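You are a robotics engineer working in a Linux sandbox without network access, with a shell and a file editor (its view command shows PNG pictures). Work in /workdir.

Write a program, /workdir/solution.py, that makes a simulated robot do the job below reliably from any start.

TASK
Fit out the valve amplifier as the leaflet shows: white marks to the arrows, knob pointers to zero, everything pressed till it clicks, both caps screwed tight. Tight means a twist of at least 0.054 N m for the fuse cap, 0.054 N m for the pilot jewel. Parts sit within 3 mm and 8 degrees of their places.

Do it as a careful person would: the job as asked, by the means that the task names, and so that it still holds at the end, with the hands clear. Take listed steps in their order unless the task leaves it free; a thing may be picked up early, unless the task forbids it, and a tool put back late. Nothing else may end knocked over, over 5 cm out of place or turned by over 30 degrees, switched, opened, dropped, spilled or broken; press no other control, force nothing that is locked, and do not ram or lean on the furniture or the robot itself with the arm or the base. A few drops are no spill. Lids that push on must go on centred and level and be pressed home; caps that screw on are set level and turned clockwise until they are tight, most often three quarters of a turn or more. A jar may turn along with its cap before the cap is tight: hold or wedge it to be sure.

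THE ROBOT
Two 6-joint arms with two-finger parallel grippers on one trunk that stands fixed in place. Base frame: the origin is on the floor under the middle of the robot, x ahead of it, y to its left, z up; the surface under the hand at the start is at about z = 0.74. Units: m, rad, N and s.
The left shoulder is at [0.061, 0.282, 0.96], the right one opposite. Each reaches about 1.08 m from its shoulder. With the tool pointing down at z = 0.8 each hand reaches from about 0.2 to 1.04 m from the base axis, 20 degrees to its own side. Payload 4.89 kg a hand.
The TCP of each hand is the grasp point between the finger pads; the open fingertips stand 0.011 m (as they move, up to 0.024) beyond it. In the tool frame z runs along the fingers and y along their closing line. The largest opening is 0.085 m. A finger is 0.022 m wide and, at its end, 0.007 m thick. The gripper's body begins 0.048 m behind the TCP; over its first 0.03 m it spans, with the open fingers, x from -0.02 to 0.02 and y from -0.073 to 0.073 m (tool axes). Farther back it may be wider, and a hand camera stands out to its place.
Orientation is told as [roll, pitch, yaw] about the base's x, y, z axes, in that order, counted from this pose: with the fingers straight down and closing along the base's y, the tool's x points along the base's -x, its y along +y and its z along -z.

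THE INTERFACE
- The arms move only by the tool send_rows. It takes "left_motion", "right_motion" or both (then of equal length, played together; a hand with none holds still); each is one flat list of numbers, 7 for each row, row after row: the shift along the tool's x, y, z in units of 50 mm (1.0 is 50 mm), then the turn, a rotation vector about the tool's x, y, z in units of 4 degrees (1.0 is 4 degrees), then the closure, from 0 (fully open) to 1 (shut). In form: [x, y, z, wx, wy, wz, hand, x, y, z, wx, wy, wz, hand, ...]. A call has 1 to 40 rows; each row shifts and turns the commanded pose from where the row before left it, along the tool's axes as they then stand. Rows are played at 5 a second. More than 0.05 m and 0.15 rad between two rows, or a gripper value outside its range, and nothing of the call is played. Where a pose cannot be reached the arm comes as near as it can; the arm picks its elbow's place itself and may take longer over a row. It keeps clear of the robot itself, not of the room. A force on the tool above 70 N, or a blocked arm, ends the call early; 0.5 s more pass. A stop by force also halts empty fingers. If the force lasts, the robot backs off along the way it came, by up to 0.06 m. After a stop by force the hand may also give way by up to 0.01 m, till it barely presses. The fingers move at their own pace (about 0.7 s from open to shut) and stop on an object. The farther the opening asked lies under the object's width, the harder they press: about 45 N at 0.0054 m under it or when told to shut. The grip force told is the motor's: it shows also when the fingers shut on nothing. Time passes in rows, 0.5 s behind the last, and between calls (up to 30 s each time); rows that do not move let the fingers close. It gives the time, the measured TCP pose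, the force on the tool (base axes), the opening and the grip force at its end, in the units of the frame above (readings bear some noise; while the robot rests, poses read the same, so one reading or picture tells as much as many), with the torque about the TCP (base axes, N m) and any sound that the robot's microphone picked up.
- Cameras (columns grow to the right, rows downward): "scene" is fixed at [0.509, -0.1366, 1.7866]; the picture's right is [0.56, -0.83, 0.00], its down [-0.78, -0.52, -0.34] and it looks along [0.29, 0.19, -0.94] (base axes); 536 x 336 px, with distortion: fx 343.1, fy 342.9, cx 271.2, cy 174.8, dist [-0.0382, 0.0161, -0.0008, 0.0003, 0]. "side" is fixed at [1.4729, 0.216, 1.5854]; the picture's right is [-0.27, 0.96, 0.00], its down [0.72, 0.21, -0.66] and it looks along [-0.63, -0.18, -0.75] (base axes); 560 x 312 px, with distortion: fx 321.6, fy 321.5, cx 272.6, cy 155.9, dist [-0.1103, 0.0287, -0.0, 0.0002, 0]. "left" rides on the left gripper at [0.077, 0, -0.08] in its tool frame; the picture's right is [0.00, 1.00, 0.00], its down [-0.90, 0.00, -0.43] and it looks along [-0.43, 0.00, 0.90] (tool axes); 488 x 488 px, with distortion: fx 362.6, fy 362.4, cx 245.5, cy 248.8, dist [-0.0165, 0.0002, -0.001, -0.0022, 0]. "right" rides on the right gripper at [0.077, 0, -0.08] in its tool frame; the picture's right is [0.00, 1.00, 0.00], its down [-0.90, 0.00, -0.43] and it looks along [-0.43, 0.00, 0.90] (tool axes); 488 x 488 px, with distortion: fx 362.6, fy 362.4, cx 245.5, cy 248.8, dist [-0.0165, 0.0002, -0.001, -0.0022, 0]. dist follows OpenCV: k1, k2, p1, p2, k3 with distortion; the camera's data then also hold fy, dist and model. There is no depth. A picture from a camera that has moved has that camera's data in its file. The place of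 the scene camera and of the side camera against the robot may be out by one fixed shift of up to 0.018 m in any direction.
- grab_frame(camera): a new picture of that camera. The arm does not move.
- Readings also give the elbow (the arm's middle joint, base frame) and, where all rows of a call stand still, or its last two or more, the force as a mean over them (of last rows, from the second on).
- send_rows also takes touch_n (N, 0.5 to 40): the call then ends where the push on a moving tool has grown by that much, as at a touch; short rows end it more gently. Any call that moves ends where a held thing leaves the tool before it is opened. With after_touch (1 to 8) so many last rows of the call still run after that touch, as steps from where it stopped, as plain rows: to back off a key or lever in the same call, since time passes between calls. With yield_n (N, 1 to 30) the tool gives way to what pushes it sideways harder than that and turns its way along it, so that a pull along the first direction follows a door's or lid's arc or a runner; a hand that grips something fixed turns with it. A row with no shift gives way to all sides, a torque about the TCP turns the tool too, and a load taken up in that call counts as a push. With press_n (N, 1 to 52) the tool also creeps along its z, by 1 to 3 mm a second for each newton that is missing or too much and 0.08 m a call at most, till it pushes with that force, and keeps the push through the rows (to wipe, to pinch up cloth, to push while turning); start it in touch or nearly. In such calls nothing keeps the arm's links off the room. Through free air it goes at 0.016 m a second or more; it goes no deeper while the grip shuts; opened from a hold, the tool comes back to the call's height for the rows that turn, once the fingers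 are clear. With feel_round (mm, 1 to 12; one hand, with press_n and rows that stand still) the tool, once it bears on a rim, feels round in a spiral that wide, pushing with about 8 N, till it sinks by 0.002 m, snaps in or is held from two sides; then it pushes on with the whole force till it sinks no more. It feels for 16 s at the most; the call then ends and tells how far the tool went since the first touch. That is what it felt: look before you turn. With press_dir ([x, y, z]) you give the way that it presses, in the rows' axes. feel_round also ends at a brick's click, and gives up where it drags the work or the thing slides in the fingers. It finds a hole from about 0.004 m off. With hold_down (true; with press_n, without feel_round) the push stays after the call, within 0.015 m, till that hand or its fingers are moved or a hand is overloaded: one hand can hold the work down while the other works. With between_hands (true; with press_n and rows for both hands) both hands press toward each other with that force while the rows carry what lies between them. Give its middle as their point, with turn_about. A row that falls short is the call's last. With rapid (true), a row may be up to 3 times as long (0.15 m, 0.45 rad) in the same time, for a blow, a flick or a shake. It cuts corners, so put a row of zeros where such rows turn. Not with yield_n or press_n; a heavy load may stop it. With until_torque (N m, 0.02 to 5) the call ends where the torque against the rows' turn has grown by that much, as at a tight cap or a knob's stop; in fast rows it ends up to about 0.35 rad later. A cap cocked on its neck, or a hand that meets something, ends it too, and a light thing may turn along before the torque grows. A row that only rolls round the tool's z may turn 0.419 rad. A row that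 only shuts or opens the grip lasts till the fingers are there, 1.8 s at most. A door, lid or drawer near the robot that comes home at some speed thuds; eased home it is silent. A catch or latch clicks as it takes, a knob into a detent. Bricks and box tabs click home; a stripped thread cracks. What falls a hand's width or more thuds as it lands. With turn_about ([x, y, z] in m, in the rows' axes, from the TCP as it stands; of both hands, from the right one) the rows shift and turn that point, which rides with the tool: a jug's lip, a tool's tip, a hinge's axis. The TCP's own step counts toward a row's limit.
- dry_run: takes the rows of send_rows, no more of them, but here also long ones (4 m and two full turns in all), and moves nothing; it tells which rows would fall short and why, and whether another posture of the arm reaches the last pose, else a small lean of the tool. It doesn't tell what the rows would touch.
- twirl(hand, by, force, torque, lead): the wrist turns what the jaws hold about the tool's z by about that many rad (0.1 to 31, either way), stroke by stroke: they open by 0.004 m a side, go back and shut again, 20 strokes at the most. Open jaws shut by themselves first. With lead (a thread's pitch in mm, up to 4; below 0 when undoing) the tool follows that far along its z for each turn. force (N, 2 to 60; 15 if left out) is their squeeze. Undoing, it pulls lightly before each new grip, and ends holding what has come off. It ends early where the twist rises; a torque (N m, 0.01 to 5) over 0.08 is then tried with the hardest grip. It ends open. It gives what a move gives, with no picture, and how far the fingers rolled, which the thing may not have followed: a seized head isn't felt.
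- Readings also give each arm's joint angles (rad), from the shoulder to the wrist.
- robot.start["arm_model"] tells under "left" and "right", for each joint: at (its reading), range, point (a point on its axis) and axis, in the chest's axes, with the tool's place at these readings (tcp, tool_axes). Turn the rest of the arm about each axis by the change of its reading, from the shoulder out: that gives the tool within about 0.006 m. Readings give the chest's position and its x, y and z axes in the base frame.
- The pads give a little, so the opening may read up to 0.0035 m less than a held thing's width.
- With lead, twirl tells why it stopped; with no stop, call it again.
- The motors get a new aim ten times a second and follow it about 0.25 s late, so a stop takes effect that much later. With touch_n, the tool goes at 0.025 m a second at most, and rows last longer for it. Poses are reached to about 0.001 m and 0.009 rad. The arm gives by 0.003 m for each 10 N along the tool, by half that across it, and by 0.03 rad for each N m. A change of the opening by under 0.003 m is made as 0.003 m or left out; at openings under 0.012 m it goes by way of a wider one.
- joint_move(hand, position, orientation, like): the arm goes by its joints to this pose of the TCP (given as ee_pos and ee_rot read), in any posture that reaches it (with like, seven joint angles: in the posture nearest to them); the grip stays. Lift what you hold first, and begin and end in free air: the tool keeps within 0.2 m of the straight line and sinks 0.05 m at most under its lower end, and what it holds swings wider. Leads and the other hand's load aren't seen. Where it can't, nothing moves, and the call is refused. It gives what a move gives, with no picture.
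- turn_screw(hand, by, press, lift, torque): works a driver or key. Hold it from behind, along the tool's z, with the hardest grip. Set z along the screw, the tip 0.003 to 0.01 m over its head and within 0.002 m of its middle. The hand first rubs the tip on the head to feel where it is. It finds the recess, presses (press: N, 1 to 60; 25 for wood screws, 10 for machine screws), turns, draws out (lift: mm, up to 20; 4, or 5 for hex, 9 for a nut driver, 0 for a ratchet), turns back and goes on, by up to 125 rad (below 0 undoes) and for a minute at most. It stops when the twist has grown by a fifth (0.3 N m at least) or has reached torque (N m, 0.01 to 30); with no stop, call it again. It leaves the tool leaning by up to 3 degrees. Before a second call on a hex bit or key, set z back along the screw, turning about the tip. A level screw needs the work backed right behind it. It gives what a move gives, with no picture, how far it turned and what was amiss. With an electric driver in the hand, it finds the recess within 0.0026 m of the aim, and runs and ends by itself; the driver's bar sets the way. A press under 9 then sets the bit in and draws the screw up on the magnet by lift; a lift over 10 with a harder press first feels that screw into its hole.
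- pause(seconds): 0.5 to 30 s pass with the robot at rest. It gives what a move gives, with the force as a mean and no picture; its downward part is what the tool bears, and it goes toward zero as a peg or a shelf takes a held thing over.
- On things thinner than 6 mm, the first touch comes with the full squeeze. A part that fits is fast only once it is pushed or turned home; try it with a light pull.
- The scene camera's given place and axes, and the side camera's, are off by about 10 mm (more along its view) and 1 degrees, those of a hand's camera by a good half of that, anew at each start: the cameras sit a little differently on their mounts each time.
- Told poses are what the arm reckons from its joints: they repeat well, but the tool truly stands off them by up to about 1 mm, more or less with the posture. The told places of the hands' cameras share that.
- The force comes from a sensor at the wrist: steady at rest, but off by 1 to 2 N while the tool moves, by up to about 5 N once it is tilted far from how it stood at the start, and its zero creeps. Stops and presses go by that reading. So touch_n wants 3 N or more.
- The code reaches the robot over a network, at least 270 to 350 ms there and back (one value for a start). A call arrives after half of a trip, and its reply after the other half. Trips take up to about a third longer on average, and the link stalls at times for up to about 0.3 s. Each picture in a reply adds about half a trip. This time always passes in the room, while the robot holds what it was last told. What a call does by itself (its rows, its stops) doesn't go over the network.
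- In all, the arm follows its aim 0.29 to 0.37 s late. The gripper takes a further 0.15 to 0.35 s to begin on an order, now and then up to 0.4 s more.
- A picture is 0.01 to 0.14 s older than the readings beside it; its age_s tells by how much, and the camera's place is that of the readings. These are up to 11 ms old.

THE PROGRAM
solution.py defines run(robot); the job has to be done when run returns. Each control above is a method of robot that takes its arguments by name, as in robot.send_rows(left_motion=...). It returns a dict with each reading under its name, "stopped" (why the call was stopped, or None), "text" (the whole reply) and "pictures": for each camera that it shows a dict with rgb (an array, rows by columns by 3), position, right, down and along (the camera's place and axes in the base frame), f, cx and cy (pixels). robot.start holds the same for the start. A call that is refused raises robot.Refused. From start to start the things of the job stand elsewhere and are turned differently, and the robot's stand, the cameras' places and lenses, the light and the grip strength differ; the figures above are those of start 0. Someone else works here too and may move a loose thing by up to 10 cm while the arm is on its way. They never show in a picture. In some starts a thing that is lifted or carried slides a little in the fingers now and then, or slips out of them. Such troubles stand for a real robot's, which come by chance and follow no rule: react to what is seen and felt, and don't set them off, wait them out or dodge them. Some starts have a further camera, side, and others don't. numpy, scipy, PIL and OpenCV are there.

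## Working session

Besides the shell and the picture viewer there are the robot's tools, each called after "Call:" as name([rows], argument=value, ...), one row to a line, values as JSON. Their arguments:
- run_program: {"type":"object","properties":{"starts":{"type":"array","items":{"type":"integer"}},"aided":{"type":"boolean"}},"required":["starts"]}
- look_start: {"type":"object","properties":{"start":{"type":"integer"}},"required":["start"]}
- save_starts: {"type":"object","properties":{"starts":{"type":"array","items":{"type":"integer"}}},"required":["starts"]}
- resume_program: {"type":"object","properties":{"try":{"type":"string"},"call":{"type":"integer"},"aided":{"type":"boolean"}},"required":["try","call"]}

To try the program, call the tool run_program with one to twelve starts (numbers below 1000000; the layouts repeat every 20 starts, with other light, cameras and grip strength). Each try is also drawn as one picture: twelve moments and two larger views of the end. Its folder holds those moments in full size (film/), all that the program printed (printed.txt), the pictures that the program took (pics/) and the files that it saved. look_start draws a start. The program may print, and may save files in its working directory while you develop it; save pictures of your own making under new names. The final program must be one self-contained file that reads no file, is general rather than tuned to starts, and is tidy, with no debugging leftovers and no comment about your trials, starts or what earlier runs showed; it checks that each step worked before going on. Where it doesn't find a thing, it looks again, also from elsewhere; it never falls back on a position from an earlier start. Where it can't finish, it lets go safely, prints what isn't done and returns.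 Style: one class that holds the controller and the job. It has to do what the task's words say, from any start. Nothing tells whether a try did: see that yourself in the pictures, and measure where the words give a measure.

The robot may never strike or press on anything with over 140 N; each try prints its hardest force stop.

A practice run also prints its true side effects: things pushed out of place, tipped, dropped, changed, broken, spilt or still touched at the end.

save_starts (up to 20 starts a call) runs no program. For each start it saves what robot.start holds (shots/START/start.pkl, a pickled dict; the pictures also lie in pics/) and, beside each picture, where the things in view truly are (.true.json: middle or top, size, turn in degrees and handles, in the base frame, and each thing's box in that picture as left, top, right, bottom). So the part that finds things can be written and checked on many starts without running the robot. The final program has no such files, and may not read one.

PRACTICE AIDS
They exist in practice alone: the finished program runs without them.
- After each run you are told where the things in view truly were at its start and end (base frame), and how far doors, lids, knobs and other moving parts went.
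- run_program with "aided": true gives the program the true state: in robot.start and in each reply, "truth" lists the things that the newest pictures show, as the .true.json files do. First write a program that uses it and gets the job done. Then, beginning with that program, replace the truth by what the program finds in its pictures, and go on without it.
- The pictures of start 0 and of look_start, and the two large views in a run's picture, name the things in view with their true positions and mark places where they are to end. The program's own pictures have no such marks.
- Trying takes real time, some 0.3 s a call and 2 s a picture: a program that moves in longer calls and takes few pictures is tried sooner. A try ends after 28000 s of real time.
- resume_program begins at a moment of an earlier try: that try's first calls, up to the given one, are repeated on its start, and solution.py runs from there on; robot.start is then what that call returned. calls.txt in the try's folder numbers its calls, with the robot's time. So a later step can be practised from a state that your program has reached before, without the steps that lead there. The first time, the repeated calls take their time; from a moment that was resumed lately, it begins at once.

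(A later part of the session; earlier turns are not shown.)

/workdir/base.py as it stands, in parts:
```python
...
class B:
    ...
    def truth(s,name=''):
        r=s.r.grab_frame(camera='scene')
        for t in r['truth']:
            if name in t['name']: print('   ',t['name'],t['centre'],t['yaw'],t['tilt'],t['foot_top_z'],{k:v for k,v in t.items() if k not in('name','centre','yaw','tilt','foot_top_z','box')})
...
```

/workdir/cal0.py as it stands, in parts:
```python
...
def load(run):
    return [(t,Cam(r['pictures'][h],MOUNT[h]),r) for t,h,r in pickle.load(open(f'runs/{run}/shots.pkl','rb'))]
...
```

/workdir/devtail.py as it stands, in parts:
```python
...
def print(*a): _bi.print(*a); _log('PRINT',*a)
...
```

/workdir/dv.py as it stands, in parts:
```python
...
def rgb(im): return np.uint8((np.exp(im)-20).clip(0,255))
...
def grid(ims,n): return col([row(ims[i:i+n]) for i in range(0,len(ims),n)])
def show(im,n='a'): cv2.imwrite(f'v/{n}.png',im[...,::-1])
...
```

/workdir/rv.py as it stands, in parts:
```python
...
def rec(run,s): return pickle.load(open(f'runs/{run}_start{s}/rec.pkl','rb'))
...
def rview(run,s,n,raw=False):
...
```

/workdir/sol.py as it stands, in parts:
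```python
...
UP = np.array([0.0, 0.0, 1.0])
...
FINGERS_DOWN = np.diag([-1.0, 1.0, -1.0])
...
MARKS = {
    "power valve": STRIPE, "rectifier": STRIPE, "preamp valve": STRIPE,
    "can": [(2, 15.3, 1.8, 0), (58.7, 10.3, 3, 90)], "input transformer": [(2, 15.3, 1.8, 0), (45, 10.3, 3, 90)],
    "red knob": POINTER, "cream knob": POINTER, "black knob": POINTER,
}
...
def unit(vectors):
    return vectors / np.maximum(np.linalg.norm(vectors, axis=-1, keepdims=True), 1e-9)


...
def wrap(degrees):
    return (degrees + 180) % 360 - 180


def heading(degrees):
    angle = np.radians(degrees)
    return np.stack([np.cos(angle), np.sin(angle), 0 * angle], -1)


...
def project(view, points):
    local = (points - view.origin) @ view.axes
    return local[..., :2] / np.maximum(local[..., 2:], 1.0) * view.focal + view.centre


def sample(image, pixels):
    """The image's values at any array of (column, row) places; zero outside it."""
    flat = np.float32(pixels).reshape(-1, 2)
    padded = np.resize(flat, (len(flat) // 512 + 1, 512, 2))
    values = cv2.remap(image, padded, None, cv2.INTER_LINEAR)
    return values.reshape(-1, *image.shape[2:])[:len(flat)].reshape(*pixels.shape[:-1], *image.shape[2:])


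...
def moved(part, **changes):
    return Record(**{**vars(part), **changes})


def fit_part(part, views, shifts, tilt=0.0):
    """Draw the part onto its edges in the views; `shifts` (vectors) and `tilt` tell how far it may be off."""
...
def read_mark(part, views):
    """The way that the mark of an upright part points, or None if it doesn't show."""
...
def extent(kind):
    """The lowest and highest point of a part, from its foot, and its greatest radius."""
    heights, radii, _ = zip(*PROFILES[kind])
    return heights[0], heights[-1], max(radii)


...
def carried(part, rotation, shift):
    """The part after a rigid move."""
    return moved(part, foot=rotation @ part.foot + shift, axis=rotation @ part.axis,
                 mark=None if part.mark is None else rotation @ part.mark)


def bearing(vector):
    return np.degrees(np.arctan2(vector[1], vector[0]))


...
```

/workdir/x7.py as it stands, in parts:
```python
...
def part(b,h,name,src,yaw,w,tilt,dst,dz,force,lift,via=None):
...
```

View /workdir/v/a.png

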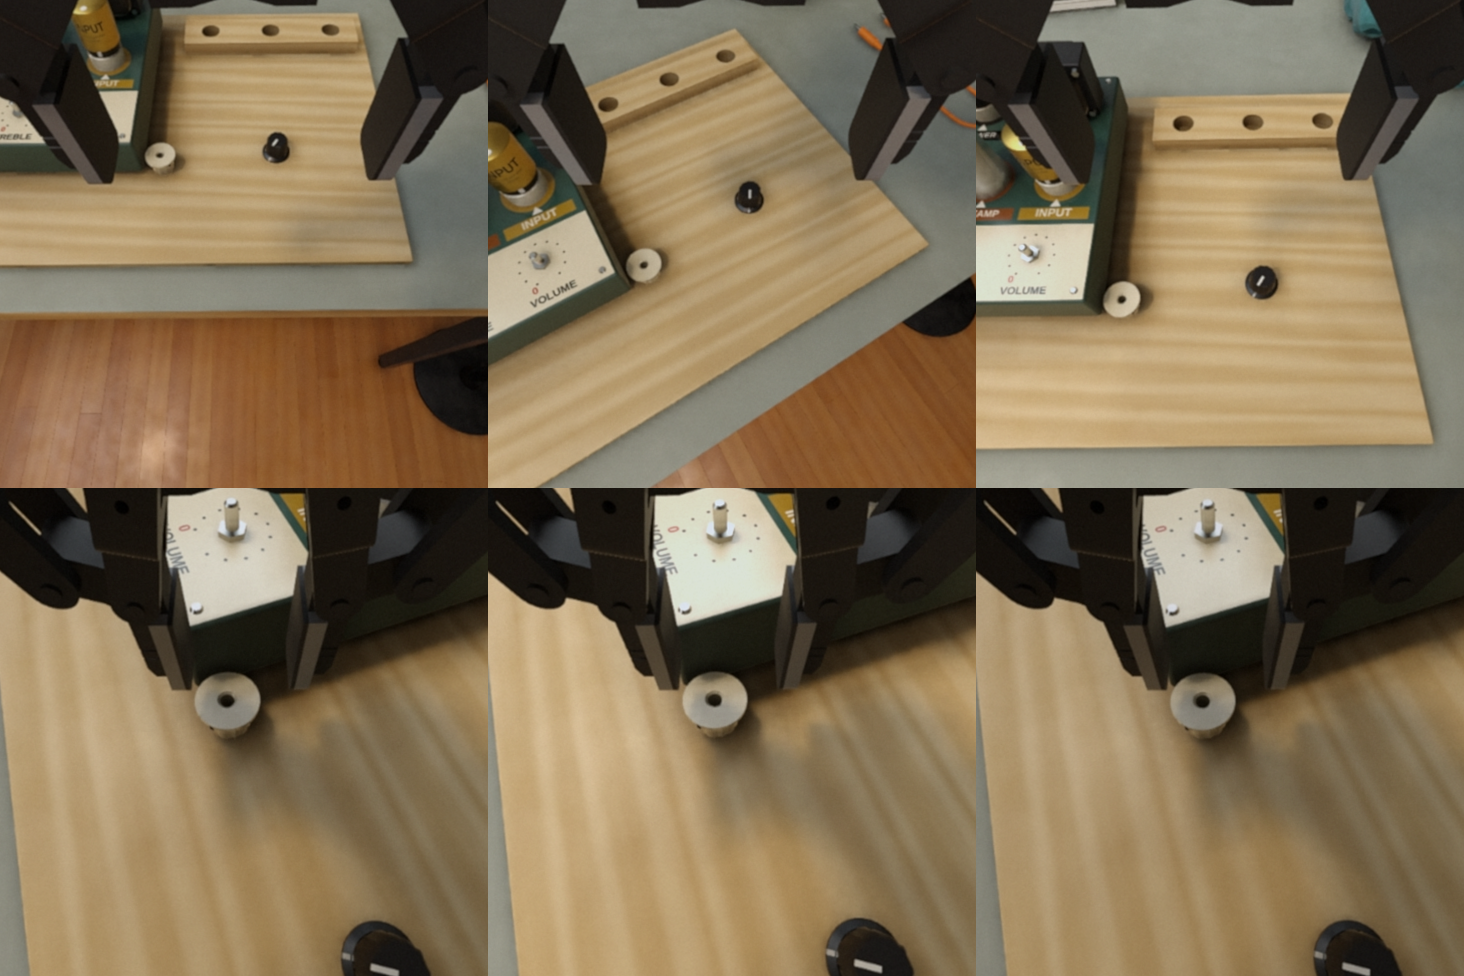

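```bash
cd /workdir && cat > t13.py <<'E'
# collect in-hand views: (start, kind, view, grasp estimate in tool frame, truth)
from rv import *
import re,sys
out=[]
for s in range(20,32):
    L=open(f'runs/013_start{s}/log.txt').read().split('\n'); st,R=rec('013',s)
    last=None;kind=None;seen=0
    for i,l in enumerate(L):
        m=re.match(r'\s+(\d+) look',l)
        if m: n=int(m[1])
        m=re.match(r'CHECK <(.+?) \[(.+?)\] ax\[.+?\] m(\S+)',l)
        if m: 
            kind=m[1]; chk=Record(kind=kind,foot=np.array(m[2].split(),float),axis=UP,sunk=-99,mark=None if m[3]=='-' else heading(float(m[3]))); nchk=n; seen=0
            if L[i+1].split()[4]=='send_1' if len(L[i+1].split())>4 else 0: pass
            if seen==0 and 'touch_n' not in L[i-2]: first=chk
        if l.startswith('INSPECT'):
            g=R[nchk][2]; h=R[n-1][1]['camera']
            p=1000*np.array(g[h+'_ee_pos']); A=Rotation.from_euler('xyz',g[h+'_ee_rot']).as_matrix()@FINGERS_DOWN
            held=carried(first,A.T,-p@A); v=rview('013',s,n)
            seated=any('feel_round' in x for x in L[i-4:i])
            c=v.tcp+v.tool@(held.foot+held.axis*sum(extent(kind)[:2])/2)
            t=min(v.truth,key=lambda t:np.linalg.norm(np.array(t['centre'])*1000-c),default=None)
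            if t and np.linalg.norm(np.array(t['centre'])*1000-c)>9: t=None
            v.image=np.float16(v.image); v.free=np.uint8(v.free); v.truth=None
            out.append(Record(s=s,n=n,kind=kind,held=held,view=v,truth=t,seated=seated,k=seen)); seen+=1
    print(s,len(out),flush=True)
pickle.dump(out,open('inhand.pkl','wb'))
E
time python t13.py; ls -la inhand.pkl; df -h . | tail -1
```

```text
20 42
21 87
22 128
23 128
24 173
25 213
26 253
27 296
28 339
29 382
30 422
31 465
-rw-r--r-- 1 agent agent 775582213 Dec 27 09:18 inhand.pkl
/dev/vda        252G  6.9G   75G   9% /
real	0m21.066s
user	0m18.569s
sys	0m3.458s
```

```bash
cd /workdir && cat > t14.py <<'E'
from rv import *
import collections
D=pickle.load(open('inhand.pkl','rb'))
res=collections.defaultdict(list)
for d in D:
    if d.seated or d.k>0: continue
    v=Record(**vars(d.view)); v.image=np.float32(v.image); v.free=np.float32(v.free); v.maps={}
    held=moved(d.held,foot=d.held.foot*[1,0,1]); part=carried(held,v.tool,v.tcp)
    def tm(p): return np.nan if p is None or part.mark is None else wrap(p-bearing(part.mark))
    m0=tm(read_mark(part,[v])) if d.kind in MARKS else np.nan
    fit=fit_part(part,[v],(v.tool*(2,0.01,1)).T,0)
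    m1=tm(read_mark(fit,[v])) if d.kind in MARKS else np.nan
    fit2=fit_part(part,[v],(v.tool*(2,0.5,1)).T,1.5)
    m2=tm(read_mark(fit2,[v])) if d.kind in MARKS else np.nan
    tr=np.full(4,np.nan)
    if d.truth:
        c=part.foot+part.axis*sum(extent(d.kind)[:2])/2
        tr=np.r_[(np.array(d.truth['centre'])*1000-c)@v.tool,tm(d.truth['yaw']+(240 if 'knob' in d.kind else 270))]
    res[d.kind].append(np.r_[d.s,d.held.foot[1],tr,m0,(fit.foot-part.foot)@v.tool[:,[0,2]],m1,fit.score*100,(fit2.foot-part.foot)@v.tool,m2])
np.set_printoptions(precision=1,suppress=True,linewidth=200)
print('s y0 | true dx dy dz dm | m0 | dx dz m1 score | dx dy dz m2')
for k,r in res.items():
    r=np.array(r); print(k,len(r)); print('  med',np.nanmedian(r,0)[1:]); print('  std',np.nanstd(r,0)[1:])
    if 'knob' in k: print(r)
E
time python t14.py 2>/dev/null
```

```text
s y0 | true dx dy dz dm | m0 | dx dz m1 score | dx dy dz m2
power valve 22
  med [ 0.1  0.1  0.2 -0.3 -0.2 -0.1 -0.5  0.9 -0.1 24.8 -0.5 -0.4  1.1 -0.9]
  std [0.4 0.6 0.6 0.7 1.9 2.6 0.5 0.6 2.6 4.5 0.5 0.6 0.5 2.2]
rectifier 11
  med [ 0.3  0.   0.2 -0.7 -0.7  0.8 -0.8  0.6  1.  28.6 -0.6 -0.3  0.2  0.3]
  std [0.4 0.7 0.4 1.  0.9 2.4 0.5 0.7 2.3 3.5 0.4 0.4 0.6 1.9]
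input transformer 11
  med [-0.2  0.5 -0.  -0.4 -0.   1.5  0.  -0.2  1.5 36.3 -0.  -0.5 -0.3  0.1]
  std [0.4 0.7 0.5 0.8 1.3 1.8 0.3 0.4 1.8 3.  0.3 0.7 0.5 1.5]
can 22
  med [-0.1  0.3  0.2 -0.4  0.7  2.2 -0.1 -0.4  2.3 23.1 -0.1 -0.3 -0.5  1. ]
  std [0.4 0.7 0.3 0.6 0.7 2.7 0.4 0.4 2.5 4.3 0.4 0.7 0.4 1.1]
preamp valve 33
  med [ 0.1  0.1  0.   0.4 -0.  -0.2 -1.   1.  -0.2 27.3 -1.  -0.   0.5 -0.8]
  std [0.4 0.8 0.5 0.6 2.4 3.3 0.5 0.5 3.3 2.8 0.5 0.6 0.6 3. ]
shield 33
  med [ 0.1  0.2  0.1 -0.1  nan  nan -0.3  0.2  nan 45.8  0.  -0.   0.2  nan]
  std [0.5 0.6 0.5 0.9 nan nan 0.4 0.4 nan 6.9 0.5 0.5 0.4 nan]
bulb 11
  med [-0.1 -0.4  0.3  0.3  nan  nan -1.4  1.5  nan 17.1 -1.3 -0.   0.6  nan]
  std [0.4 0.7 0.3 0.8 nan nan 0.3 0.5 nan 5.  0.2 0.3 0.3 nan]
fuse 11
  med [-0.2  0.2  0.2 -1.2  nan  nan -0.2  0.4  nan 23.4 -0.1 -0.2  0.2  nan]
  std [0.4 0.8 0.4 1.  nan nan 1.8 0.2 nan 8.2 1.  0.7 0.2 nan]
jewel 11
  med [ 0.1  0.4  0.4 -0.6  nan  nan -0.7  0.4  nan 17.5 -0.6 -0.1  0.4  nan]
  std [0.2 0.8 0.5 0.9 nan nan 0.3 0.5 nan 3.  0.5 0.2 0.4 nan]
fuse cap 11
  med [ 0.1  0.1  0.1 -0.5  nan  nan -0.9  1.2  nan 31.3 -0.9 -0.3  0.9  nan]
  std [0.3 0.7 0.3 0.7 nan nan 0.2 0.3 nan 5.6 0.2 0.4 0.3 nan]
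red knob 11
  med [ 0.   0.3  0.1  0.6  1.   1.2 -0.8  0.4  0.4 22.3 -0.7  0.3  0.5  3.1]
  std [0.5 0.6 0.3 0.9 6.1 8.  0.7 0.5 6.4 4.4 0.6 0.4 0.3 6.8]
[[ 20.   -0.4   0.3   0.1   0.6  -0.2   1.2   0.2   1.5  -5.3  22.2   0.2   1.2   0.5   5.3]
 [ 21.    0.5  -0.9  -0.2   0.    1.9   3.6  -0.8   0.5   4.7  23.8  -1.1   0.1   0.8   4.3]
 [ 22.   -1.1  -0.4   0.   -1.6   2.4   2.   -1.3  -0.1   6.9  18.9  -1.5   0.3   0.1   8.4]
 [ 24.    0.4  -0.5   0.2   0.8   1.1   2.2  -0.8   0.2   3.9  24.4  -0.7   0.    0.1   3.5]
 [ 25.    0.3   0.3  -0.1   0.3 -18.  -24.   -1.2   0.4 -17.3  22.3  -1.3   0.1   0.5 -19. ]
 [ 26.    0.    nan   nan   nan   nan   2.7   1.   -0.3  -1.5  26.8   0.4   0.5   0.4   2.8]
 [ 27.    0.2   nan   nan   nan   nan  -0.8  -0.8   0.4   1.9  22.9  -0.6   0.2   0.5   3.6]
 [ 28.   -0.1   0.7  -0.2   1.    0.8   1.1  -0.9   1.2   0.4  22.8  -0.7   0.4   1.    2.3]
 [ 29.    0.6  -0.1   0.3  -0.    1.7 -10.7  -0.8   0.1  -6.    9.2  -0.7   0.8   0.3   0.2]
 [ 30.    0.    0.9   0.4   1.1   1.    3.5  -0.2   0.9   1.4  18.3  -0.2  -0.1   0.8  -0.1]
 [ 31.   -0.2   1.    0.7   1.5   1.   -5.   -0.9   0.8  -2.1  22.2  -0.9   0.8   0.5   3.1]]
cream knob 21
  med [ 0.2  nan  nan  nan  nan -1.3 -0.1  0.3 -2.  27.7 -0.   0.1  0.5 -1.3]
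  std [0.3 nan nan nan nan 4.5 0.4 0.6 3.6 5.5 0.4 0.5 0.4 4. ]
[[ 20.    0.    nan   nan   nan   nan  -3.6  -0.   -0.5  -2.6  20.3  -0.6   0.7   0.8   0. ]
 [ 20.    0.3   nan   nan   nan   nan  -2.   -0.1   0.1  -2.   30.3   0.1   0.2   0.1  -0.6]
 [ 21.    0.3   nan   nan   nan   nan  -1.1  -0.2   0.5  -1.9  25.7   0.1   0.1   0.2  -1.3]
 [ 21.    0.4   nan   nan   nan   nan -19.1  -0.5   0.2 -16.2  25.1  -0.6  -0.3   0.2 -17.9]
 [ 22.   -0.5   nan   nan   nan   nan   0.4  -0.4   0.4   0.7  27.8  -0.2  -0.1   0.1   0.8]
 [ 22.    0.2   nan   nan   nan   nan  -0.3  -0.2   0.7  -1.2  31.3  -0.   -0.1   0.5  -1.5]
 [ 24.   -0.3   nan   nan   nan   nan   3.1  -0.7   1.3   2.2  21.2  -0.6  -0.3   1.1   0.5]
 [ 24.    0.1   nan   nan   nan   nan   2.8   0.    0.3   2.2  25.1  -0.   -0.1   0.3   1.6]
 [ 25.   -0.    nan   nan   nan   nan  -0.7  -0.3   1.   -2.5  23.   -0.4  -0.    1.1  -2. ]
 [ 25.    0.2   nan   nan   nan   nan   1.2  -0.    0.3   0.4  29.4   0.1  -0.4   0.3  -1.3]
 [ 26.    0.    nan   nan   nan   nan  -4.9   0.2  -0.1  -5.3  25.5  -0.1   1.6   0.6   3.5]
 [ 26.    0.3   nan   nan   nan   nan  -2.6  -0.1   0.3  -3.   28.8   0.    0.2   0.1  -1.6]
 [ 27.    0.7   nan   nan   nan   nan   1.5   0.2   1.   -1.4  31.7   0.8  -0.5   0.2  -4.2]
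 [ 27.    0.1   nan   nan   nan   nan  -1.9   0.2  -0.2  -2.1  33.2   0.2  -0.1  -0.1  -2.5]
 [ 28.    0.5   nan   nan   nan   nan  -1.3  -0.2   0.5  -1.7  29.8  -0.2   0.1   0.5  -0.9]
 [ 28.    0.3   nan   nan   nan   nan   1.4   0.6   0.5  -1.7  27.7   0.6  -0.1   0.5  -1.7]
 [ 29.   -0.3   nan   nan   nan   nan  -3.    0.6  -1.1  -2.3  31.8   0.    0.4   0.7  -2.6]
 [ 29.    0.1   nan   nan   nan   nan  -6.8   0.4  -1.   -5.   29.8  -0.1   1.    0.7  -1.3]
 [ 30.    0.3   nan   nan   nan   nan  -3.2  -0.1  -0.2  -2.7   8.8  -0.    0.4  -0.1  -1. ]
 [ 31.    0.3   nan   nan   nan   nan  -2.4  -0.4   1.1  -3.5  22.8  -0.2   0.8   1.1   0.3]
 [ 31.    0.3   nan   nan   nan   nan  -1.   -0.7   1.2  -1.5  20.3  -0.6   0.2   1.   -1.2]]
black knob 11
  med [-0.1  nan  nan  nan  nan -2.5 -1.   0.6 -0.3 26.2 -0.5  0.2  0.5  0.4]
  std [0.3 nan nan nan nan 4.3 0.7 0.4 3.2 2.6 0.7 0.4 0.3 2.4]
[[20.  -0.2  nan  nan  nan  nan -2.6 -1.4  1.   0.8 25.8 -1.3  0.2  0.7  1.4]
 [21.   0.4  nan  nan  nan  nan  4.5 -1.   1.   4.8 26.3 -1.  -0.2  1.   3.8]
 [22.  -0.2  nan  nan  nan  nan  2.9  0.2  0.5  0.6 23.6  0.3 -0.2  0.3 -0.6]
 [24.   0.1  nan  nan  nan  nan  3.1 -1.   0.7  4.7 27.7 -0.8 -0.2  0.5  3.2]
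 [25.  -0.3  nan  nan  nan  nan -4.  -1.4  0.9 -0.7 26.2 -1.3  0.1  0.8 -0.5]
 [26.   0.3  nan  nan  nan  nan -7.4  0.4 -0.4 -7.6 25.1  0.2  0.4 -0.2 -2.1]
 [27.   0.3  nan  nan  nan  nan  1.5  0.   0.5  0.1 30.6 -0.1  0.4  0.5  1.4]
 [28.   0.9  nan  nan  nan  nan -4.6 -1.3  0.9 -0.3 30.5 -1.1  0.5  0.5  3. ]
 [29.  -0.2  nan  nan  nan  nan -9.5 -1.4 -0.  -1.9 22.  -0.5  0.6  0.5 -1. ]
 [30.  -0.1  nan  nan  nan  nan  0.8  0.4  0.5 -2.  28.4  0.8 -0.4  0.4 -4.5]
 [31.  -0.1  nan  nan  nan  nan -2.5 -0.6  0.6 -2.  24.9 -0.4  0.5  0.5  0.4]]
real	0m32.477s
user	0m30.129s
sys	0m1.906s
```

```bash
cd /workdir && cat > t15.py <<'E'
from rv import *
D=pickle.load(open('inhand.pkl','rb'))
D=[d for d in D if 'knob' in d.kind]; pickle.dump(D,open('inhand_knob.pkl','wb'))
ims=[]
for d in D:
    if d.seated or d.k>0 or d.s not in (20,22,26,29): continue
    v=Record(**vars(d.view)); v.image=np.float32(v.image); v.free=np.float32(v.free); v.maps={}
    part=carried(moved(d.held,foot=d.held.foot*[1,0,1]),v.tool,v.tcp)
    t=(np.arange(300)-149.5)/8
    X=part.foot+21*part.axis+np.stack(np.broadcast_arrays(-t[:,None]-8,-t[None],0.),-1)
    im=rgb(sample(v.image,project(v,X))).copy()
    cv2.circle(im,(150,150-64),2,(0,255,0),-1)
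    for r in (4,5.5,7,9):
        q=r*part.mark; cv2.circle(im,(int(150-8*q[1]),int(150-64-8*q[0])),1,(0,255,255),-1)
    ims.append(im)
show(grid(ims,4))
E
python t15.py
```

```text
(no output)
```

View /workdir/v/a.png

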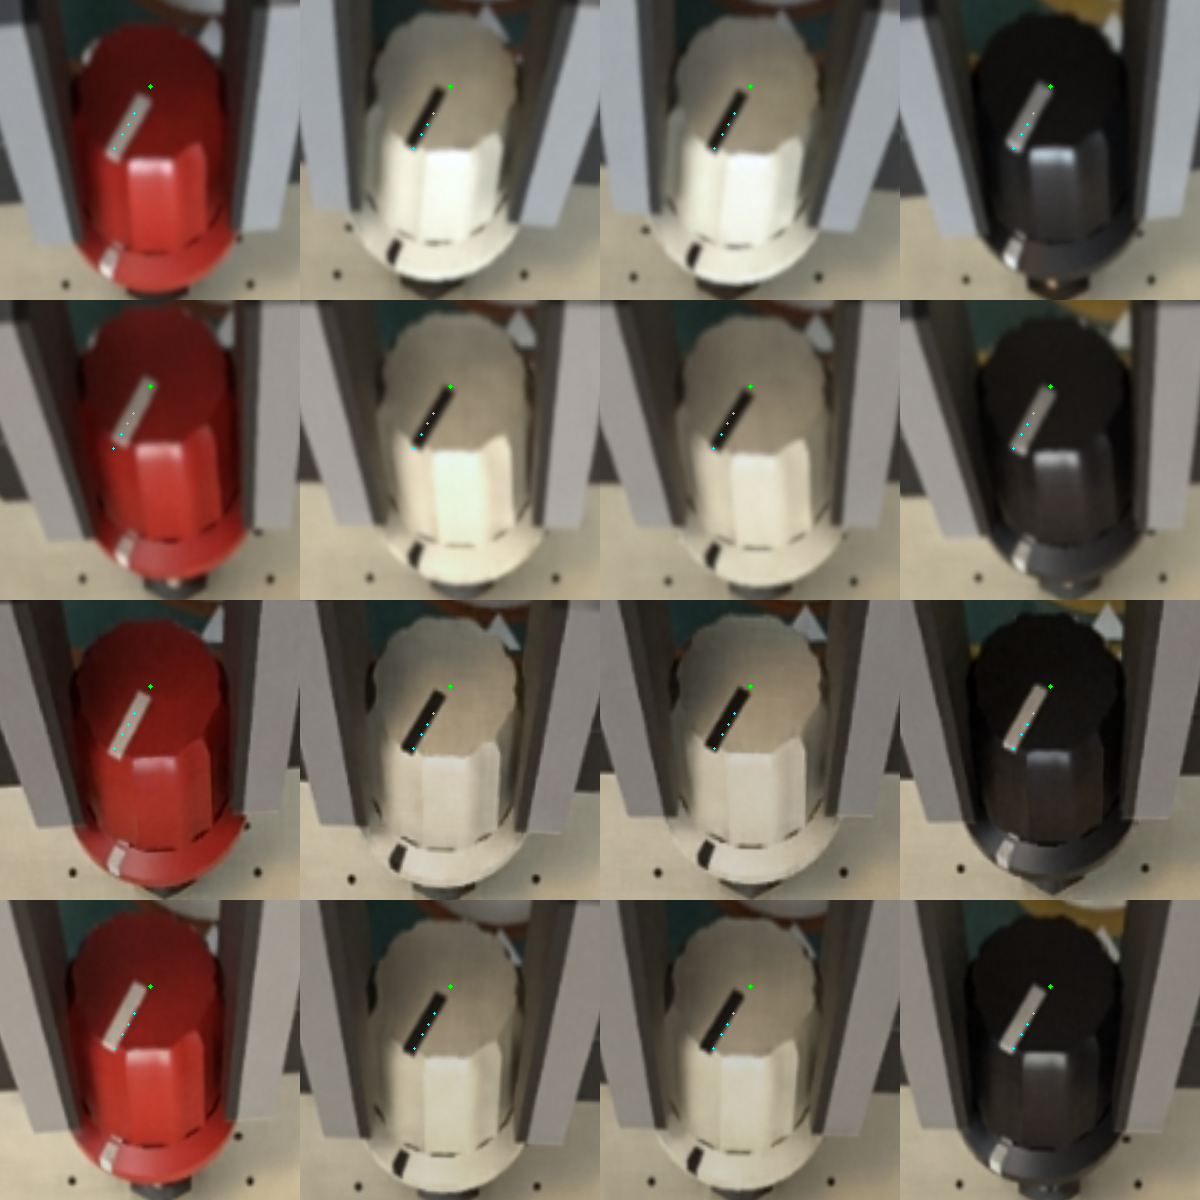

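```bash
cd /workdir && cat > t16.py <<'E'
from rv import *
import sol,collections
D=pickle.load(open('inhand_knob.pkl','rb'))
def read2(part, views, M, play):
    height, radius, half, rise = np.array(M, float).T[..., None]
    angles = np.arange(0.0, 360.0)
    out = unit(np.cross(np.cross(part.axis, heading(angles)), part.axis))[:, None]
    beside = np.cross(part.axis, out)
    points = part.foot + height * part.axis + radius * out + np.linspace(-play,play,13)[:,None,None,None]*beside
    normals = np.cos(np.radians(rise)) * out + np.sin(np.radians(rise)) * part.axis
    total, weight = 0, 0.5
    for view in views:
        light = view.image.min(2) * (-1 if part.kind == "cream knob" else 1)
        pixels = project(view, np.array([points + k * half * beside for k in (-2.2, -1.4, -0.6, 0, 0.6, 1.4, 2.2)]))
        across = sample(light, pixels)
        contrast = across[2:5].mean(0) - np.maximum(across[:2].mean(0), across[5:].mean(0))
        seen = ((normals * unit(view.origin - points)).sum(-1) > 0.2) * sample(view.free, pixels).min(0)
        total, weight = total + (contrast.clip(0) * seen).sum(-1).max(0), weight + seen.sum(-1).max(0)
    strength = total / weight
    near = wrap(angles - strength.argmax())
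    crest = (strength - 0.7 * strength.max()).clip(0) * (abs(near) < 25)
    return wrap(strength.argmax() + crest @ near / crest.sum()) if strength.max() > 0.2 else np.nan
top=[(21,r,0.9,90) for r in (2,3.4,4.8,6.2,7.6,9)]
top2=[(21,r,0.9,90) for r in (2.2,3,3.8,7.2,8,8.8)]
sk=[(4.2,12.4,0.9,15)]
rows=[]
for d in D:
    if d.seated or d.k>0: continue
    v=Record(**vars(d.view)); v.image=np.float32(v.image); v.free=np.float32(v.free); v.maps={}
    part=carried(moved(d.held,foot=d.held.foot*[1,0,1]),v.tool,v.tcp)
    fit=fit_part(part,[v],(v.tool*(2,0.3,1)).T,0)
    rows.append([wrap(read2(p,[v],M,1.8)-bearing(part.mark)) for p in (part,fit) for M in (top,top2,top+sk*2)])
r=np.array(rows); np.set_printoptions(precision=1); print(r[abs(r).max(1)>4]); ok=abs(r[:,0])<9; print(r[ok].mean(0),r[ok].std(0),abs(r[ok]).max(0))
E
python t16.py
```

```text
[[-18.3 -19.2 -22.3 -17.7 -16.5 -22. ]
 [-20.5 -23.7 -22.1 -19.1 -22.  -20.6]]
[0.8 0.8 0.8 0.8 0.8 0.9] [1.4 1.4 1.6 1.3 1.3 1.5] [3.2 3.3 3.7 3.3 3.3 3.6]
```

```bash
cd /workdir && cat > t14.py <<'E'
from rv import *
import collections
D=pickle.load(open('inhand.pkl','rb'))
res=collections.defaultdict(list)
np.set_printoptions(precision=1,suppress=True,linewidth=200)
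for d in D:
    if d.seated or d.k>0: continue
    v=Record(**vars(d.view)); v.image=np.float32(v.image); v.free=np.float32(v.free); v.maps={}
    held=moved(d.held,foot=d.held.foot*[1,0,1]); part=carried(held,v.tool,v.tcp)
    def tm(p): return np.nan if p is None or part.mark is None else wrap(p-bearing(part.mark))
    c=part.foot+part.axis*sum(extent(d.kind)[:2])/2
    los=unit(c-v.origin); y=v.tool[:,1]; los=unit(los-y*(los@y)); ac=np.cross(y,los); B=np.array([ac,y,los])
    fit=fit_part(part,[v],B*[[2],[0.4],[1]],0)
    fit2=fit_part(part,[v],B*[[2],[0.4],[0.01]],0)
    fit3=fit_part(part,[v],B*[[2],[0.4],[0.01]],3)
    m1=tm(read_mark(fit2,[v])) if d.kind in MARKS else np.nan
    tr=np.full(5,np.nan)
    if d.truth:
        tr=np.r_[B@(np.array(d.truth['centre'])*1000-c),tm(d.truth['yaw']+(240 if 'knob' in d.kind else 270)),d.truth['tilt']]
    r=np.r_[tr,B@(fit.foot-part.foot),B@(fit2.foot-part.foot),m1-tr[3],np.degrees(np.cross(part.axis,fit3.axis))@y,np.degrees(np.cross(part.axis,fit3.axis))@np.cross(y,part.axis)]
    if abs(tr[3])>4 or np.linalg.norm(tr[:3])>2.3 or tr[4]>1 or abs(r[5])>1.5: print(d.s,d.kind,r)
    res[d.kind].append(r)
print('true ac y los dm tilt| ac y los | ac y 0 dm_err | tilt_y tilt_x')
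for k,r in res.items():
    r=np.array(r); print(k,len(r)); print('  med',np.nanmedian(r,0)); print('  std',np.nanstd(r,0))
E
time python t14.py 2>/dev/null; python - <<'E'
import re,collections,numpy as np
res=collections.defaultdict(list)
for s in range(20,32):
    for l in open(f'/workdir/runs/013_start{s}/log.txt'):
        if l.startswith('FIT'): k=l[4:].split(' (')[0]
        m=re.search(r'first touch: \[(.+?)\]',l)
        if m: res[k].append(1000*np.array(m[1].split(','),float))
np.set_printoptions(precision=1,suppress=True)
for k,r in res.items(): r=np.array(r); print(k,len(r),r.mean(0),r.std(0),np.hypot(r[:,0],r[:,1]).max().round(1))
E
```

```text
20 bulb [-0.5 -0.5  0.1  nan  2.  -0.9 -0.6  0.7 -0.9 -0.6  0.   nan -4.  -1.4]
21 rectifier [-0.6  0.2 -3.  -1.6  0.  -0.7  1.2 -0.3 -0.8  1.3  0.   1.9  0.7 -0.3]
21 shield [-1.7  0.1 -2.3  nan  2.  -1.   0.1  0.6 -1.2  0.1 -0.   nan -1.8  0.1]
22 bulb [ 0.3  0.6 -0.5  nan  2.  -0.4  0.2  0.5 -0.4  0.1 -0.   nan -3.7  2. ]
22 fuse [-0.5  0.9 -2.5  nan  1.  -0.  -0.2  0.1 -0.  -0.2  0.   nan -0.8 -2.9]
22 jewel [-0.6  0.4 -2.3  nan  1.  -0.9 -0.1 -0.3 -0.8 -0.2  0.   nan  1.7  0.3]
25 bulb [ 1.1  0.   0.5  nan  4.   0.2 -0.   1.8 -0.6  0.   0.   nan -2.2  2.8]
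25 red knob [  0.4  -0.1   0.  -18.    0.   -0.7   0.1   0.5  -0.7   0.1   0.    2.4  -0.5  -1.5]
26 power valve [ 1.2  0.8  0.3 -6.6  1.   0.9 -0.5  0.4  0.9 -0.4  0.   1.  -1.2  0.4]
26 bulb [ 1.4  0.4  2.2  nan  1.   0.1 -0.4  1.   0.1 -0.5 -0.   nan -4.2  2. ]
27 bulb [ 0.8  0.  -0.6  nan  2.  -0.3 -0.   1.5 -0.2  0.  -0.   nan -3.4 -0.4]
28 power valve [ 0.8  0.1  0.9 -7.   1.   1.3 -0.4  1.1  1.3 -0.4 -0.  -1.  -2.1  0.3]
28 fuse [-0.9 -0.6 -0.8  nan  1.   2.6 -0.1 -0.3  2.7 -0.1  0.   nan -0.7 -2.9]
30 preamp valve [  2.2   0.8  -1.3 -13.9   1.    0.7  -0.1   0.6   0.8  -0.1  -0.   -2.9  -1.   -0.1]
30 bulb [-0.2  0.4  0.8  nan  2.   0.3 -0.2  0.7  0.4 -0.2 -0.   nan -4.8 -0.6]
true ac y los dm tilt| ac y los | ac y 0 dm_err | tilt_y tilt_x
power valve 22
  med [-0.   0.2 -0.1 -0.2  0.  -0.  -0.3  0.5 -0.  -0.3 -0.  -0.1 -1.8 -0.2]
  std [0.7 0.6 0.7 1.9 0.3 0.5 0.5 0.4 0.5 0.5 0.  0.6 0.6 0.6]
rectifier 11
  med [-0.5  0.2 -0.5 -0.7  0.  -0.4 -0.2  0.4 -0.4 -0.3  0.   1.   0.2 -0.1]
  std [0.7 0.4 0.9 0.9 0.  0.4 0.5 0.6 0.4 0.6 0.  0.6 0.5 0.1]
input transformer 11
  med [ 0.4 -0.  -0.8 -0.   0.  -0.   0.1 -0.3 -0.1 -0.   0.   0.9 -0.1 -1.5]
  std [0.6 0.5 0.9 1.3 0.3 0.4 0.6 0.4 0.4 0.6 0.  1.  0.9 1.5]
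can 22
  med [-0.2  0.2 -0.4  0.7  0.  -0.3 -0.2 -0.2 -0.3 -0.2  0.   0.6  0.2 -0.6]
  std [0.6 0.3 0.7 0.7 0.  0.3 0.5 0.4 0.3 0.5 0.  1.  1.5 1.2]
preamp valve 33
  med [ 0.3  0.   0.3 -0.   0.  -0.2  0.1  1.1 -0.3  0.1 -0.  -0.1 -1.  -0.1]
  std [0.8 0.5 0.6 2.4 0.2 0.5 0.4 0.6 0.5 0.4 0.  0.9 0.5 0.6]
shield 33
  med [ 0.2  0.1  0.   nan  0.  -0.2  0.1  0.2 -0.1  0.2 -0.   nan  0.2 -0.1]
  std [0.8 0.5 0.7 nan 0.5 0.3 0.4 0.5 0.3 0.4 0.  nan 0.4 0.4]
bulb 11
  med [-0.1  0.3  0.5  nan  1.  -0.3 -0.2  1.  -0.4 -0.3 -0.   nan -3.4  2. ]
  std [0.7 0.3 0.7 nan 0.9 0.3 0.3 0.4 0.3 0.3 0.  nan 0.9 1.8]
fuse 11
  med [-0.5  0.2 -1.1  nan  1.  -0.  -0.2  0.3 -0.1 -0.2  0.   nan -0.4 -2.7]
  std [0.7 0.4 1.1 nan 0.4 0.8 0.7 0.4 0.8 0.7 0.  nan 0.6 2.6]
jewel 11
  med [-0.6  0.4 -0.4  nan  1.  -0.2 -0.1  0.4 -0.2 -0.2  0.   nan -0.8 -0.1]
  std [0.8 0.5 0.9 nan 0.5 0.3 0.3 0.4 0.2 0.3 0.  nan 1.2 0.9]
fuse cap 11
  med [ 0.   0.1 -0.4  nan  0.  -0.1 -0.2  1.3 -0.  -0.2  0.   nan -2.3 -0.2]
  std [0.6 0.3 0.8 nan 0.3 0.2 0.3 0.3 0.2 0.4 0.  nan 0.7 0.5]
red knob 11
  med [ 0.4  0.1  0.3  1.   0.  -0.3  0.3  0.5 -0.3  0.2  0.   2.4 -0.5  0.5]
  std [0.9 0.3 0.5 6.1 0.  0.5 0.3 0.3 0.5 0.3 0.  1.9 1.2 1.4]
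cream knob 21
  med [ nan  nan  nan  nan  nan  0.2  0.   0.4  0.2  0.  -0.   nan  0.5  0.2]
  std [nan nan nan nan nan 0.3 0.3 0.4 0.3 0.3 0.  nan 1.4 1.2]
black knob 11
  med [ nan  nan  nan  nan  nan -0.2  0.2  0.8 -0.2  0.2 -0.   nan -1.4  0.2]
  std [nan nan nan nan nan 0.4 0.3 0.5 0.3 0.3 0.  nan 0.8 0.9]
power valve 22 [-0.2 -0.2 -8.6] [0.3 0.4 1.2] 1.0
rectifier 11 [ 0.3  0.4 -7.2] [0.9 1.7 2.6] 5.9
input transformer 11 [-1.   0.7 -0.5] [1.  1.2 0.7] 3.1
can 22 [ 0.3  0.1 -7.2] [0.6 0.9 2.5] 3.7
preamp valve 33 [ 0.1  0.2 -8.1] [0.5 0.6 1.8] 3.2
shield 33 [ 0.1  0.1 -3.2] [1.4 1.5 7.7] 3.8
bulb 11 [-0.1  0.2 -1.4] [0.8 0.4 1.9] 3.0
fuse 11 [-0.6  0.1 -0.2] [2.  0.8 0.2] 2.9
jewel 11 [ 0.2  0.1 -0.8] [0.8 0.5 1.2] 2.0
fuse cap 11 [-0.   0.  -0.3] [0.3 0.1 0.3] 0.7
red knob 11 [ 0.3  0.4 -3.5] [0.7 0.4 4.1] 2.3
cream knob 21 [-0.1  0.  -4.7] [0.6 0.5 4.2] 1.5
black knob 11 [-0.1 -0.2 -3.5] [0.6 0.5 3.9] 1.5
real	0m35.672s
user	0m33.869s
sys	0m1.642s
```

```bash
cd /workdir && rm inhand.pkl; python -c "
import pickle,numpy as np
st=pickle.load(open('shots/1/start.pkl','rb')); a=st['arm_model']['left']
for k in a: print(k,np.round(a[k],3).tolist())
"; awk -v a="fuse cap" -v n=1 '/^FIT/{if(index($0,a))c++; on=(index($0,a)&&c==n)} on' runs/013_start31/log.txt | tail -22 | cut -c1-330; grep -h "twirl" runs/013_start2[0-9]/log.txt | sed 's/.*w=[0-9.]* //' | sed 's/[0-9.]\+/N/g' | sort | uniq -c
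```

```text
at [0.187, 0.161, 0.0, 1.669, 1.831, 1.57, 0.187]
range [[-2.967, 2.967], [-1.658, 1.955], [0.0, 0.0], [0.035, 2.862], [-1.152, 4.765], [-2.967, 2.967], [-3.054, 3.054]]
point [[0.06, 0.42, 0.0], [0.034, 0.284, 0.0], [0.034, 0.284, 0.0], [0.126, 0.4, 0.42], [0.498, 0.33, 0.319], [0.474, 0.205, 0.319], [0.573, 0.187, 0.219]]
axis [[0.0, 0.0, -1.0], [0.186, 0.983, 0.0], [0.0, 0.0, 0.0], [0.186, 0.983, 0.0], [-0.186, -0.983, 0.0], [0.983, -0.186, 0.001], [-0.001, 0.0, 1.0]]
CHECK <fuse cap [689.7 369.3 747.7] ax[  0.   0. 100.] m- s0.57> TRUE fuse cap d[0.3 0.7 0.8] mark -180.0 tilt 0
  442 t=925 l send_1  p=[689.6 369.5 779.7] r=[0.  0.2 0.1] F=[-1.  -0.3  0.9] Tz=0.03 w=18.5 
  443 t=927 l send_2  p=[689.5 369.6 804.2] r=[0.  0.2 0.1] F=[-0.4  0.4 -0.3] Tz=0.02 w=18.5 
HOVER <fuse cap [768.4 169.3 806.8] ax[  0.   0. 100.] m- s0.00>
  444 t=930 l send_5  p=[768.5 170.2 867.1] r=[0.  0.2 0.1] F=[-0.8  0.3  0. ] Tz=0.04 w=18.5 
  445 look left
INSPECT <fuse cap [769.5 169.6 834.3] ax[ -1.9   1.2 100. ] m- s0.32> tool [-1.1 -0.6 32.8] TRUE fuse cap d[-0.3  0.3  2.2] mark -180.0 tilt 0
  446 t=933 l send_1  p=[769.1 169.6 867.1] r=[0.8 1.3 0.1] F=[-0.9  0.1  0.6] Tz=0.04 w=18.5 
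  447 t=934 l send_1  p=[767.7 169.7 868.4] r=[0.8 1.2 0.1] F=[-0.7  0.3  0.4] Tz=0.04 w=18.5 
  448 t=937 l send_13 {'touch_n': 3} p=[768.6 169.6 840.7] r=[0.6 1.2 0.1] F=[ 0.8  0.5 -1.7] Tz=0.05 w=18.5 ['stopped in row 13 (left hand): the force on the tool changed by as much as was asked; the commanded pose now l']
  449 t=944 l send_8 {'press_n': 6, 'feel_round': 2} p=[769.1 169.4 840.8] r=[0.8 1.6 0.1] F=[-1.6 -0.2  0.6] Tz=0.03 w=18.5 ['the left tool went since the first touch: [0.0007, 0.0001, 0.0]', 'stopped in row 8 (left hand): it sank and bears again, or is held from two sides']
  450 t=946 l send_4 {'press_n': 3} p=[769.1 169.4 840.7] r=[0.8 1.6 0.1] F=[-1.4  0.1  2.8] Tz=0.04 w=18.5 
  451 t=976 l twirl0 {'by': 8, 'force': 15, 'torque': 0.07, 'lead': 1.5} p=[769.3 169.8 839. ] r=[ -2.2   1.1 -98.5] F=[-0.6  0.4  0.3] Tz=0.03 w=28.0 ['fingers rolled: 7.994', 'strokes: 4']
  452 t=1013 l twirl0 {'by': 8, 'force': 15, 'torque': 0.07, 'lead': 1.5} p=[768.7 169.8 837.5] r=[  0.1   2.5 -12.3] F=[-0.2  0.1  0.4] Tz=0.05 w=28.0 ['fingers rolled: 4.555', 'strokes: 4', 'stopped: the twist at the wrist rose to the torque asked for']
  453 t=1016 l send_7  p=[768.5 169.9 837.6] r=[ 0.1 -0.2 40.4] F=[-0.9  0.3  0.1] Tz=0.04 w=28.0 
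  454 t=1017 l send_1  p=[768.5 169.8 837.5] r=[ 0.1 -0.2 40.2] F=[-0.9  0.3  0. ] Tz=-0.06 w=18.5 
  455 t=1021 l send_21 {'until_torque': 0.1} p=[768.6 169.9 837.5] r=[-0.1  0.2 33.9] F=[-0.3  0.1  0. ] Tz=-0.05 w=18.0 ['stopped in row 8 (left hand): the torque grew by the amount asked']
  456 t=1023 l send_20 {'until_torque': 0.1} p=[768.6 169.9 837.5] r=[ 0.   0.2 32.6] F=[-0.4  0.3  0.1] Tz=-0.06 w=18.0 ['stopped in row 4 (left hand): the torque grew by the amount asked']
  457 t=1024 l send_21 {'until_torque': 0.1} p=[768.7 169.9 837.5] r=[ 0.   0.2 31.6] F=[-0.7 -0.1  0.5] Tz=-0.06 w=18.0 ['stopped in row 3 (left hand): the torque grew by the amount asked']
  458 t=1026 l send_21 {'until_torque': 0.1} p=[768.7 169.9 837.6] r=[ 0.   0.2 31. ] F=[-0.3  0.5  0.3] Tz=0.03 w=18.0 ['stopped in row 3 (left hand): the torque grew by the amount asked']
  459 t=1027 l send_1  p=[768.7 169.9 837.6] r=[ 0.   0.2 31. ] F=[-0.8  0.7  0.2] Tz=0.04 w=26.7 
  460 t=1029 l send_3  p=[768.6 169.9 872.6] r=[ 0.   0.2 31. ] F=[-0.2  0.  -0.2] Tz=0.03 w=26.7 
     18 ['fingers rolled: N', 'strokes: N', 'stopped: the twist at the wrist rose to the torque asked for']
     18 ['fingers rolled: N', 'strokes: N']Traceback (most recent call last):
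  File "<string>", line 4, in <module>
    for k in a: print(k,np.round(a[k],3).tolist())
                        ~~~~~~~~^^^^^^^^
    return _wrapfunc(a, 'round', decimals=decimals, out=out)
    return _wrapit(obj, method, *args, **kwds)
    result = getattr(arr, method)(*args, **kwds)
numpy._core._exceptions._UFuncOutputCastingError: Cannot cast ufunc 'multiply' output from dtype('float64') to dtype('bool') with casting rule 'same_kind'
```

```bash
cd /workdir && grep -B8 -A14 "no longer" runs/013_start21/log.txt | cut -c1-200; for s in 22 24 31; do grep -E "^TAKE <red" runs/013_start$s/log.txt | cut -c1-90; done; grep loose runs/013_start23/log.txt | awk '{print $NF}' | sort | head -8; grep -h loose runs/013_start*/log.txt | sed -E 's/.*<([a-z ]+) \[.* s([0-9.]+)>/\1:\2/' | sort | awk -F: '{if(c[$1]++<3)printf "%s %s; ",$1,$2}'
```

```text
  469 t=996 l send_1  p=[ 600.6  400.  1020.4] r=[ 0.3 -0.3  0.4] F=[-0.6  0.  -0.4] Tz=-0.02 w=26.5 
  470 t=998 l send_1  p=[ 600.1  400.6 1020.5] r=[-0.1  0.  -0.1] F=[ 0.2 -0.5 -0.4] Tz=-0.02 w=26.5 
TAKE <red knob [ 760.4 -364.4  748.7] ax[  0.   0. 100.] m178.5 s0.45> [[-0.9 -0.5  0. ] [-0.5  0.9  0. ] [ 0.   0.  -1. ]]
  471 t=1000 r send_6  p=[ 759.8 -363.4  814.3] r=[-0.1  0.  28.6] F=[-0.6 -0.6  0.2] Tz=0.01 w=44.3 
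  472 t=1001 r send_1  p=[ 760.5 -365.5  813.9] r=[-0.1 -0.1 28.6] F=[-0.1 -0.2  0.2] Tz=0.01 w=44.3 
  473 t=1002 r send_1  p=[ 760.7 -364.3  813.9] r=[ 0.4  0.1 28.1] F=[ 0.1 -0.4  0.2] Tz=-0.01 w=44.3 
  474 t=1004 r send_1  p=[ 760.7 -364.4  813.8] r=[ 0.4  0.1 28.1] F=[-0.1 -0.5  0.1] Tz=0.0 w=35.6 
  475 look right
PRINT the red knob is no longer where it was
LET_GO
  476 t=1006 r send_3  p=[ 760.5 -364.3  854.4] r=[ 0.4  0.1 28.1] F=[-0.3 -0.7 -0.7] Tz=-0.01 w=35.6 
FIT red knob (-68, 40) 2
SURVEY 760.3606718293902 -364.38800629400447 
  477 t=1008 r send_4  p=[ 671.1 -364.6  953.6] r=[ 0.3  0.1 -0.1] F=[ 0.1 -0.6 -0.4] Tz=0.01 w=85.3 
  478 look right
  479 t=1010 r send_4  p=[ 750.9 -333.8  953.5] r=[ -0.3   0.5 -30.5] F=[-0.4 -1.1  0. ] Tz=-0.01 w=85.3 
  480 t=1011 r send_1  p=[ 750.8 -335.6  953.9] r=[  0.3  -0.1 -29.9] F=[ 0.1 -0.7 -0.2] Tz=0.0 w=85.3 
  481 t=1012 r send_1  p=[ 750.6 -334.1  952.4] r=[  0.3  -0.1 -29.9] F=[ 0.1 -1.4 -0.3] Tz=0.0 w=85.3 
  482 t=1013 r send_1  p=[ 749.8 -334.6  953.9] r=[ -0.2   0.  -29.9] F=[-0.3 -0.9 -0.3] Tz=0.01 w=85.3 
  483 look right
  484 t=1016 r send_8  p=[ 749.6 -394.5  954.4] r=[-0.2  0.1 30.1] F=[-0.2 -0.4 -0.1] Tz=0.01 w=85.3 
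  485 t=1018 r send_1  p=[ 750.9 -394.   953.6] r=[-0.2  0.1 30.1] F=[-0.3 -0.6 -0.2] Tz=0.01 w=85.3 
  486 look right
TAKE <red knob [ 759.2 -365.5  748. ] ax[  0.   0. 100.] m176.2 s0.46> [[-0.9 -0.4  0. ] [
TAKE <red knob [ 848.  -356.4  747.8] ax[  0.   0. 100.] m178.0 s0.49> [[-0.9 -0.5  0. ] [
TAKE <red knob [ 759.4 -365.7  749. ] ax[  0.   0. 100.] m176.4 s0.44> [[-0.9 -0.4  0. ] [
TAKE <red knob [ 803.3 -334.5  749. ] ax[  0.   0. 100.] m176.7 s0.47> [[-0.9 -0.4  0. ] [
TAKE <red knob [ 761.3 -365.4  750. ] ax[  0.   0. 100.] m176.3 s0.45> [[-0.9 -0.4  0. ] [
TAKE <red knob [ 810.9 -362.4  750.4] ax[  0.   0. 100.] m174.5 s0.48> [[-0.9 -0.4  0. ] [
s0.11>
s0.11>
s0.22>
s0.25>
s0.31>
s0.32>
s0.32>
s0.34>
black knob 0.11; black knob 0.45; black knob 0.45; bulb 0.32; bulb 0.34; bulb 0.35; can 0.40; can 0.44; can 0.44; cream knob 0.22; cream knob 0.22; cream knob 0.24; fuse cap 0.10; fuse cap 0.10; fuse cap 0.10; fuse 0.10; fuse 0.10; fuse 0.19; input transformer 0.30; input transformer 0.31; input transformer 0.32; jewel 0.18; jewel 0.19; jewel 0.19; power valve 0.30; power valve 0.30; power valve 0.33; preamp valve 0.28; preamp valve 0.28; preamp valve 0.28; rectifier 0.26; rectifier 0.28; rectifier 0.33; red knob 0.44; red knob 0.44; red knob 0.44; shield 0.11; shield 0.11; shield 0.41; 
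```

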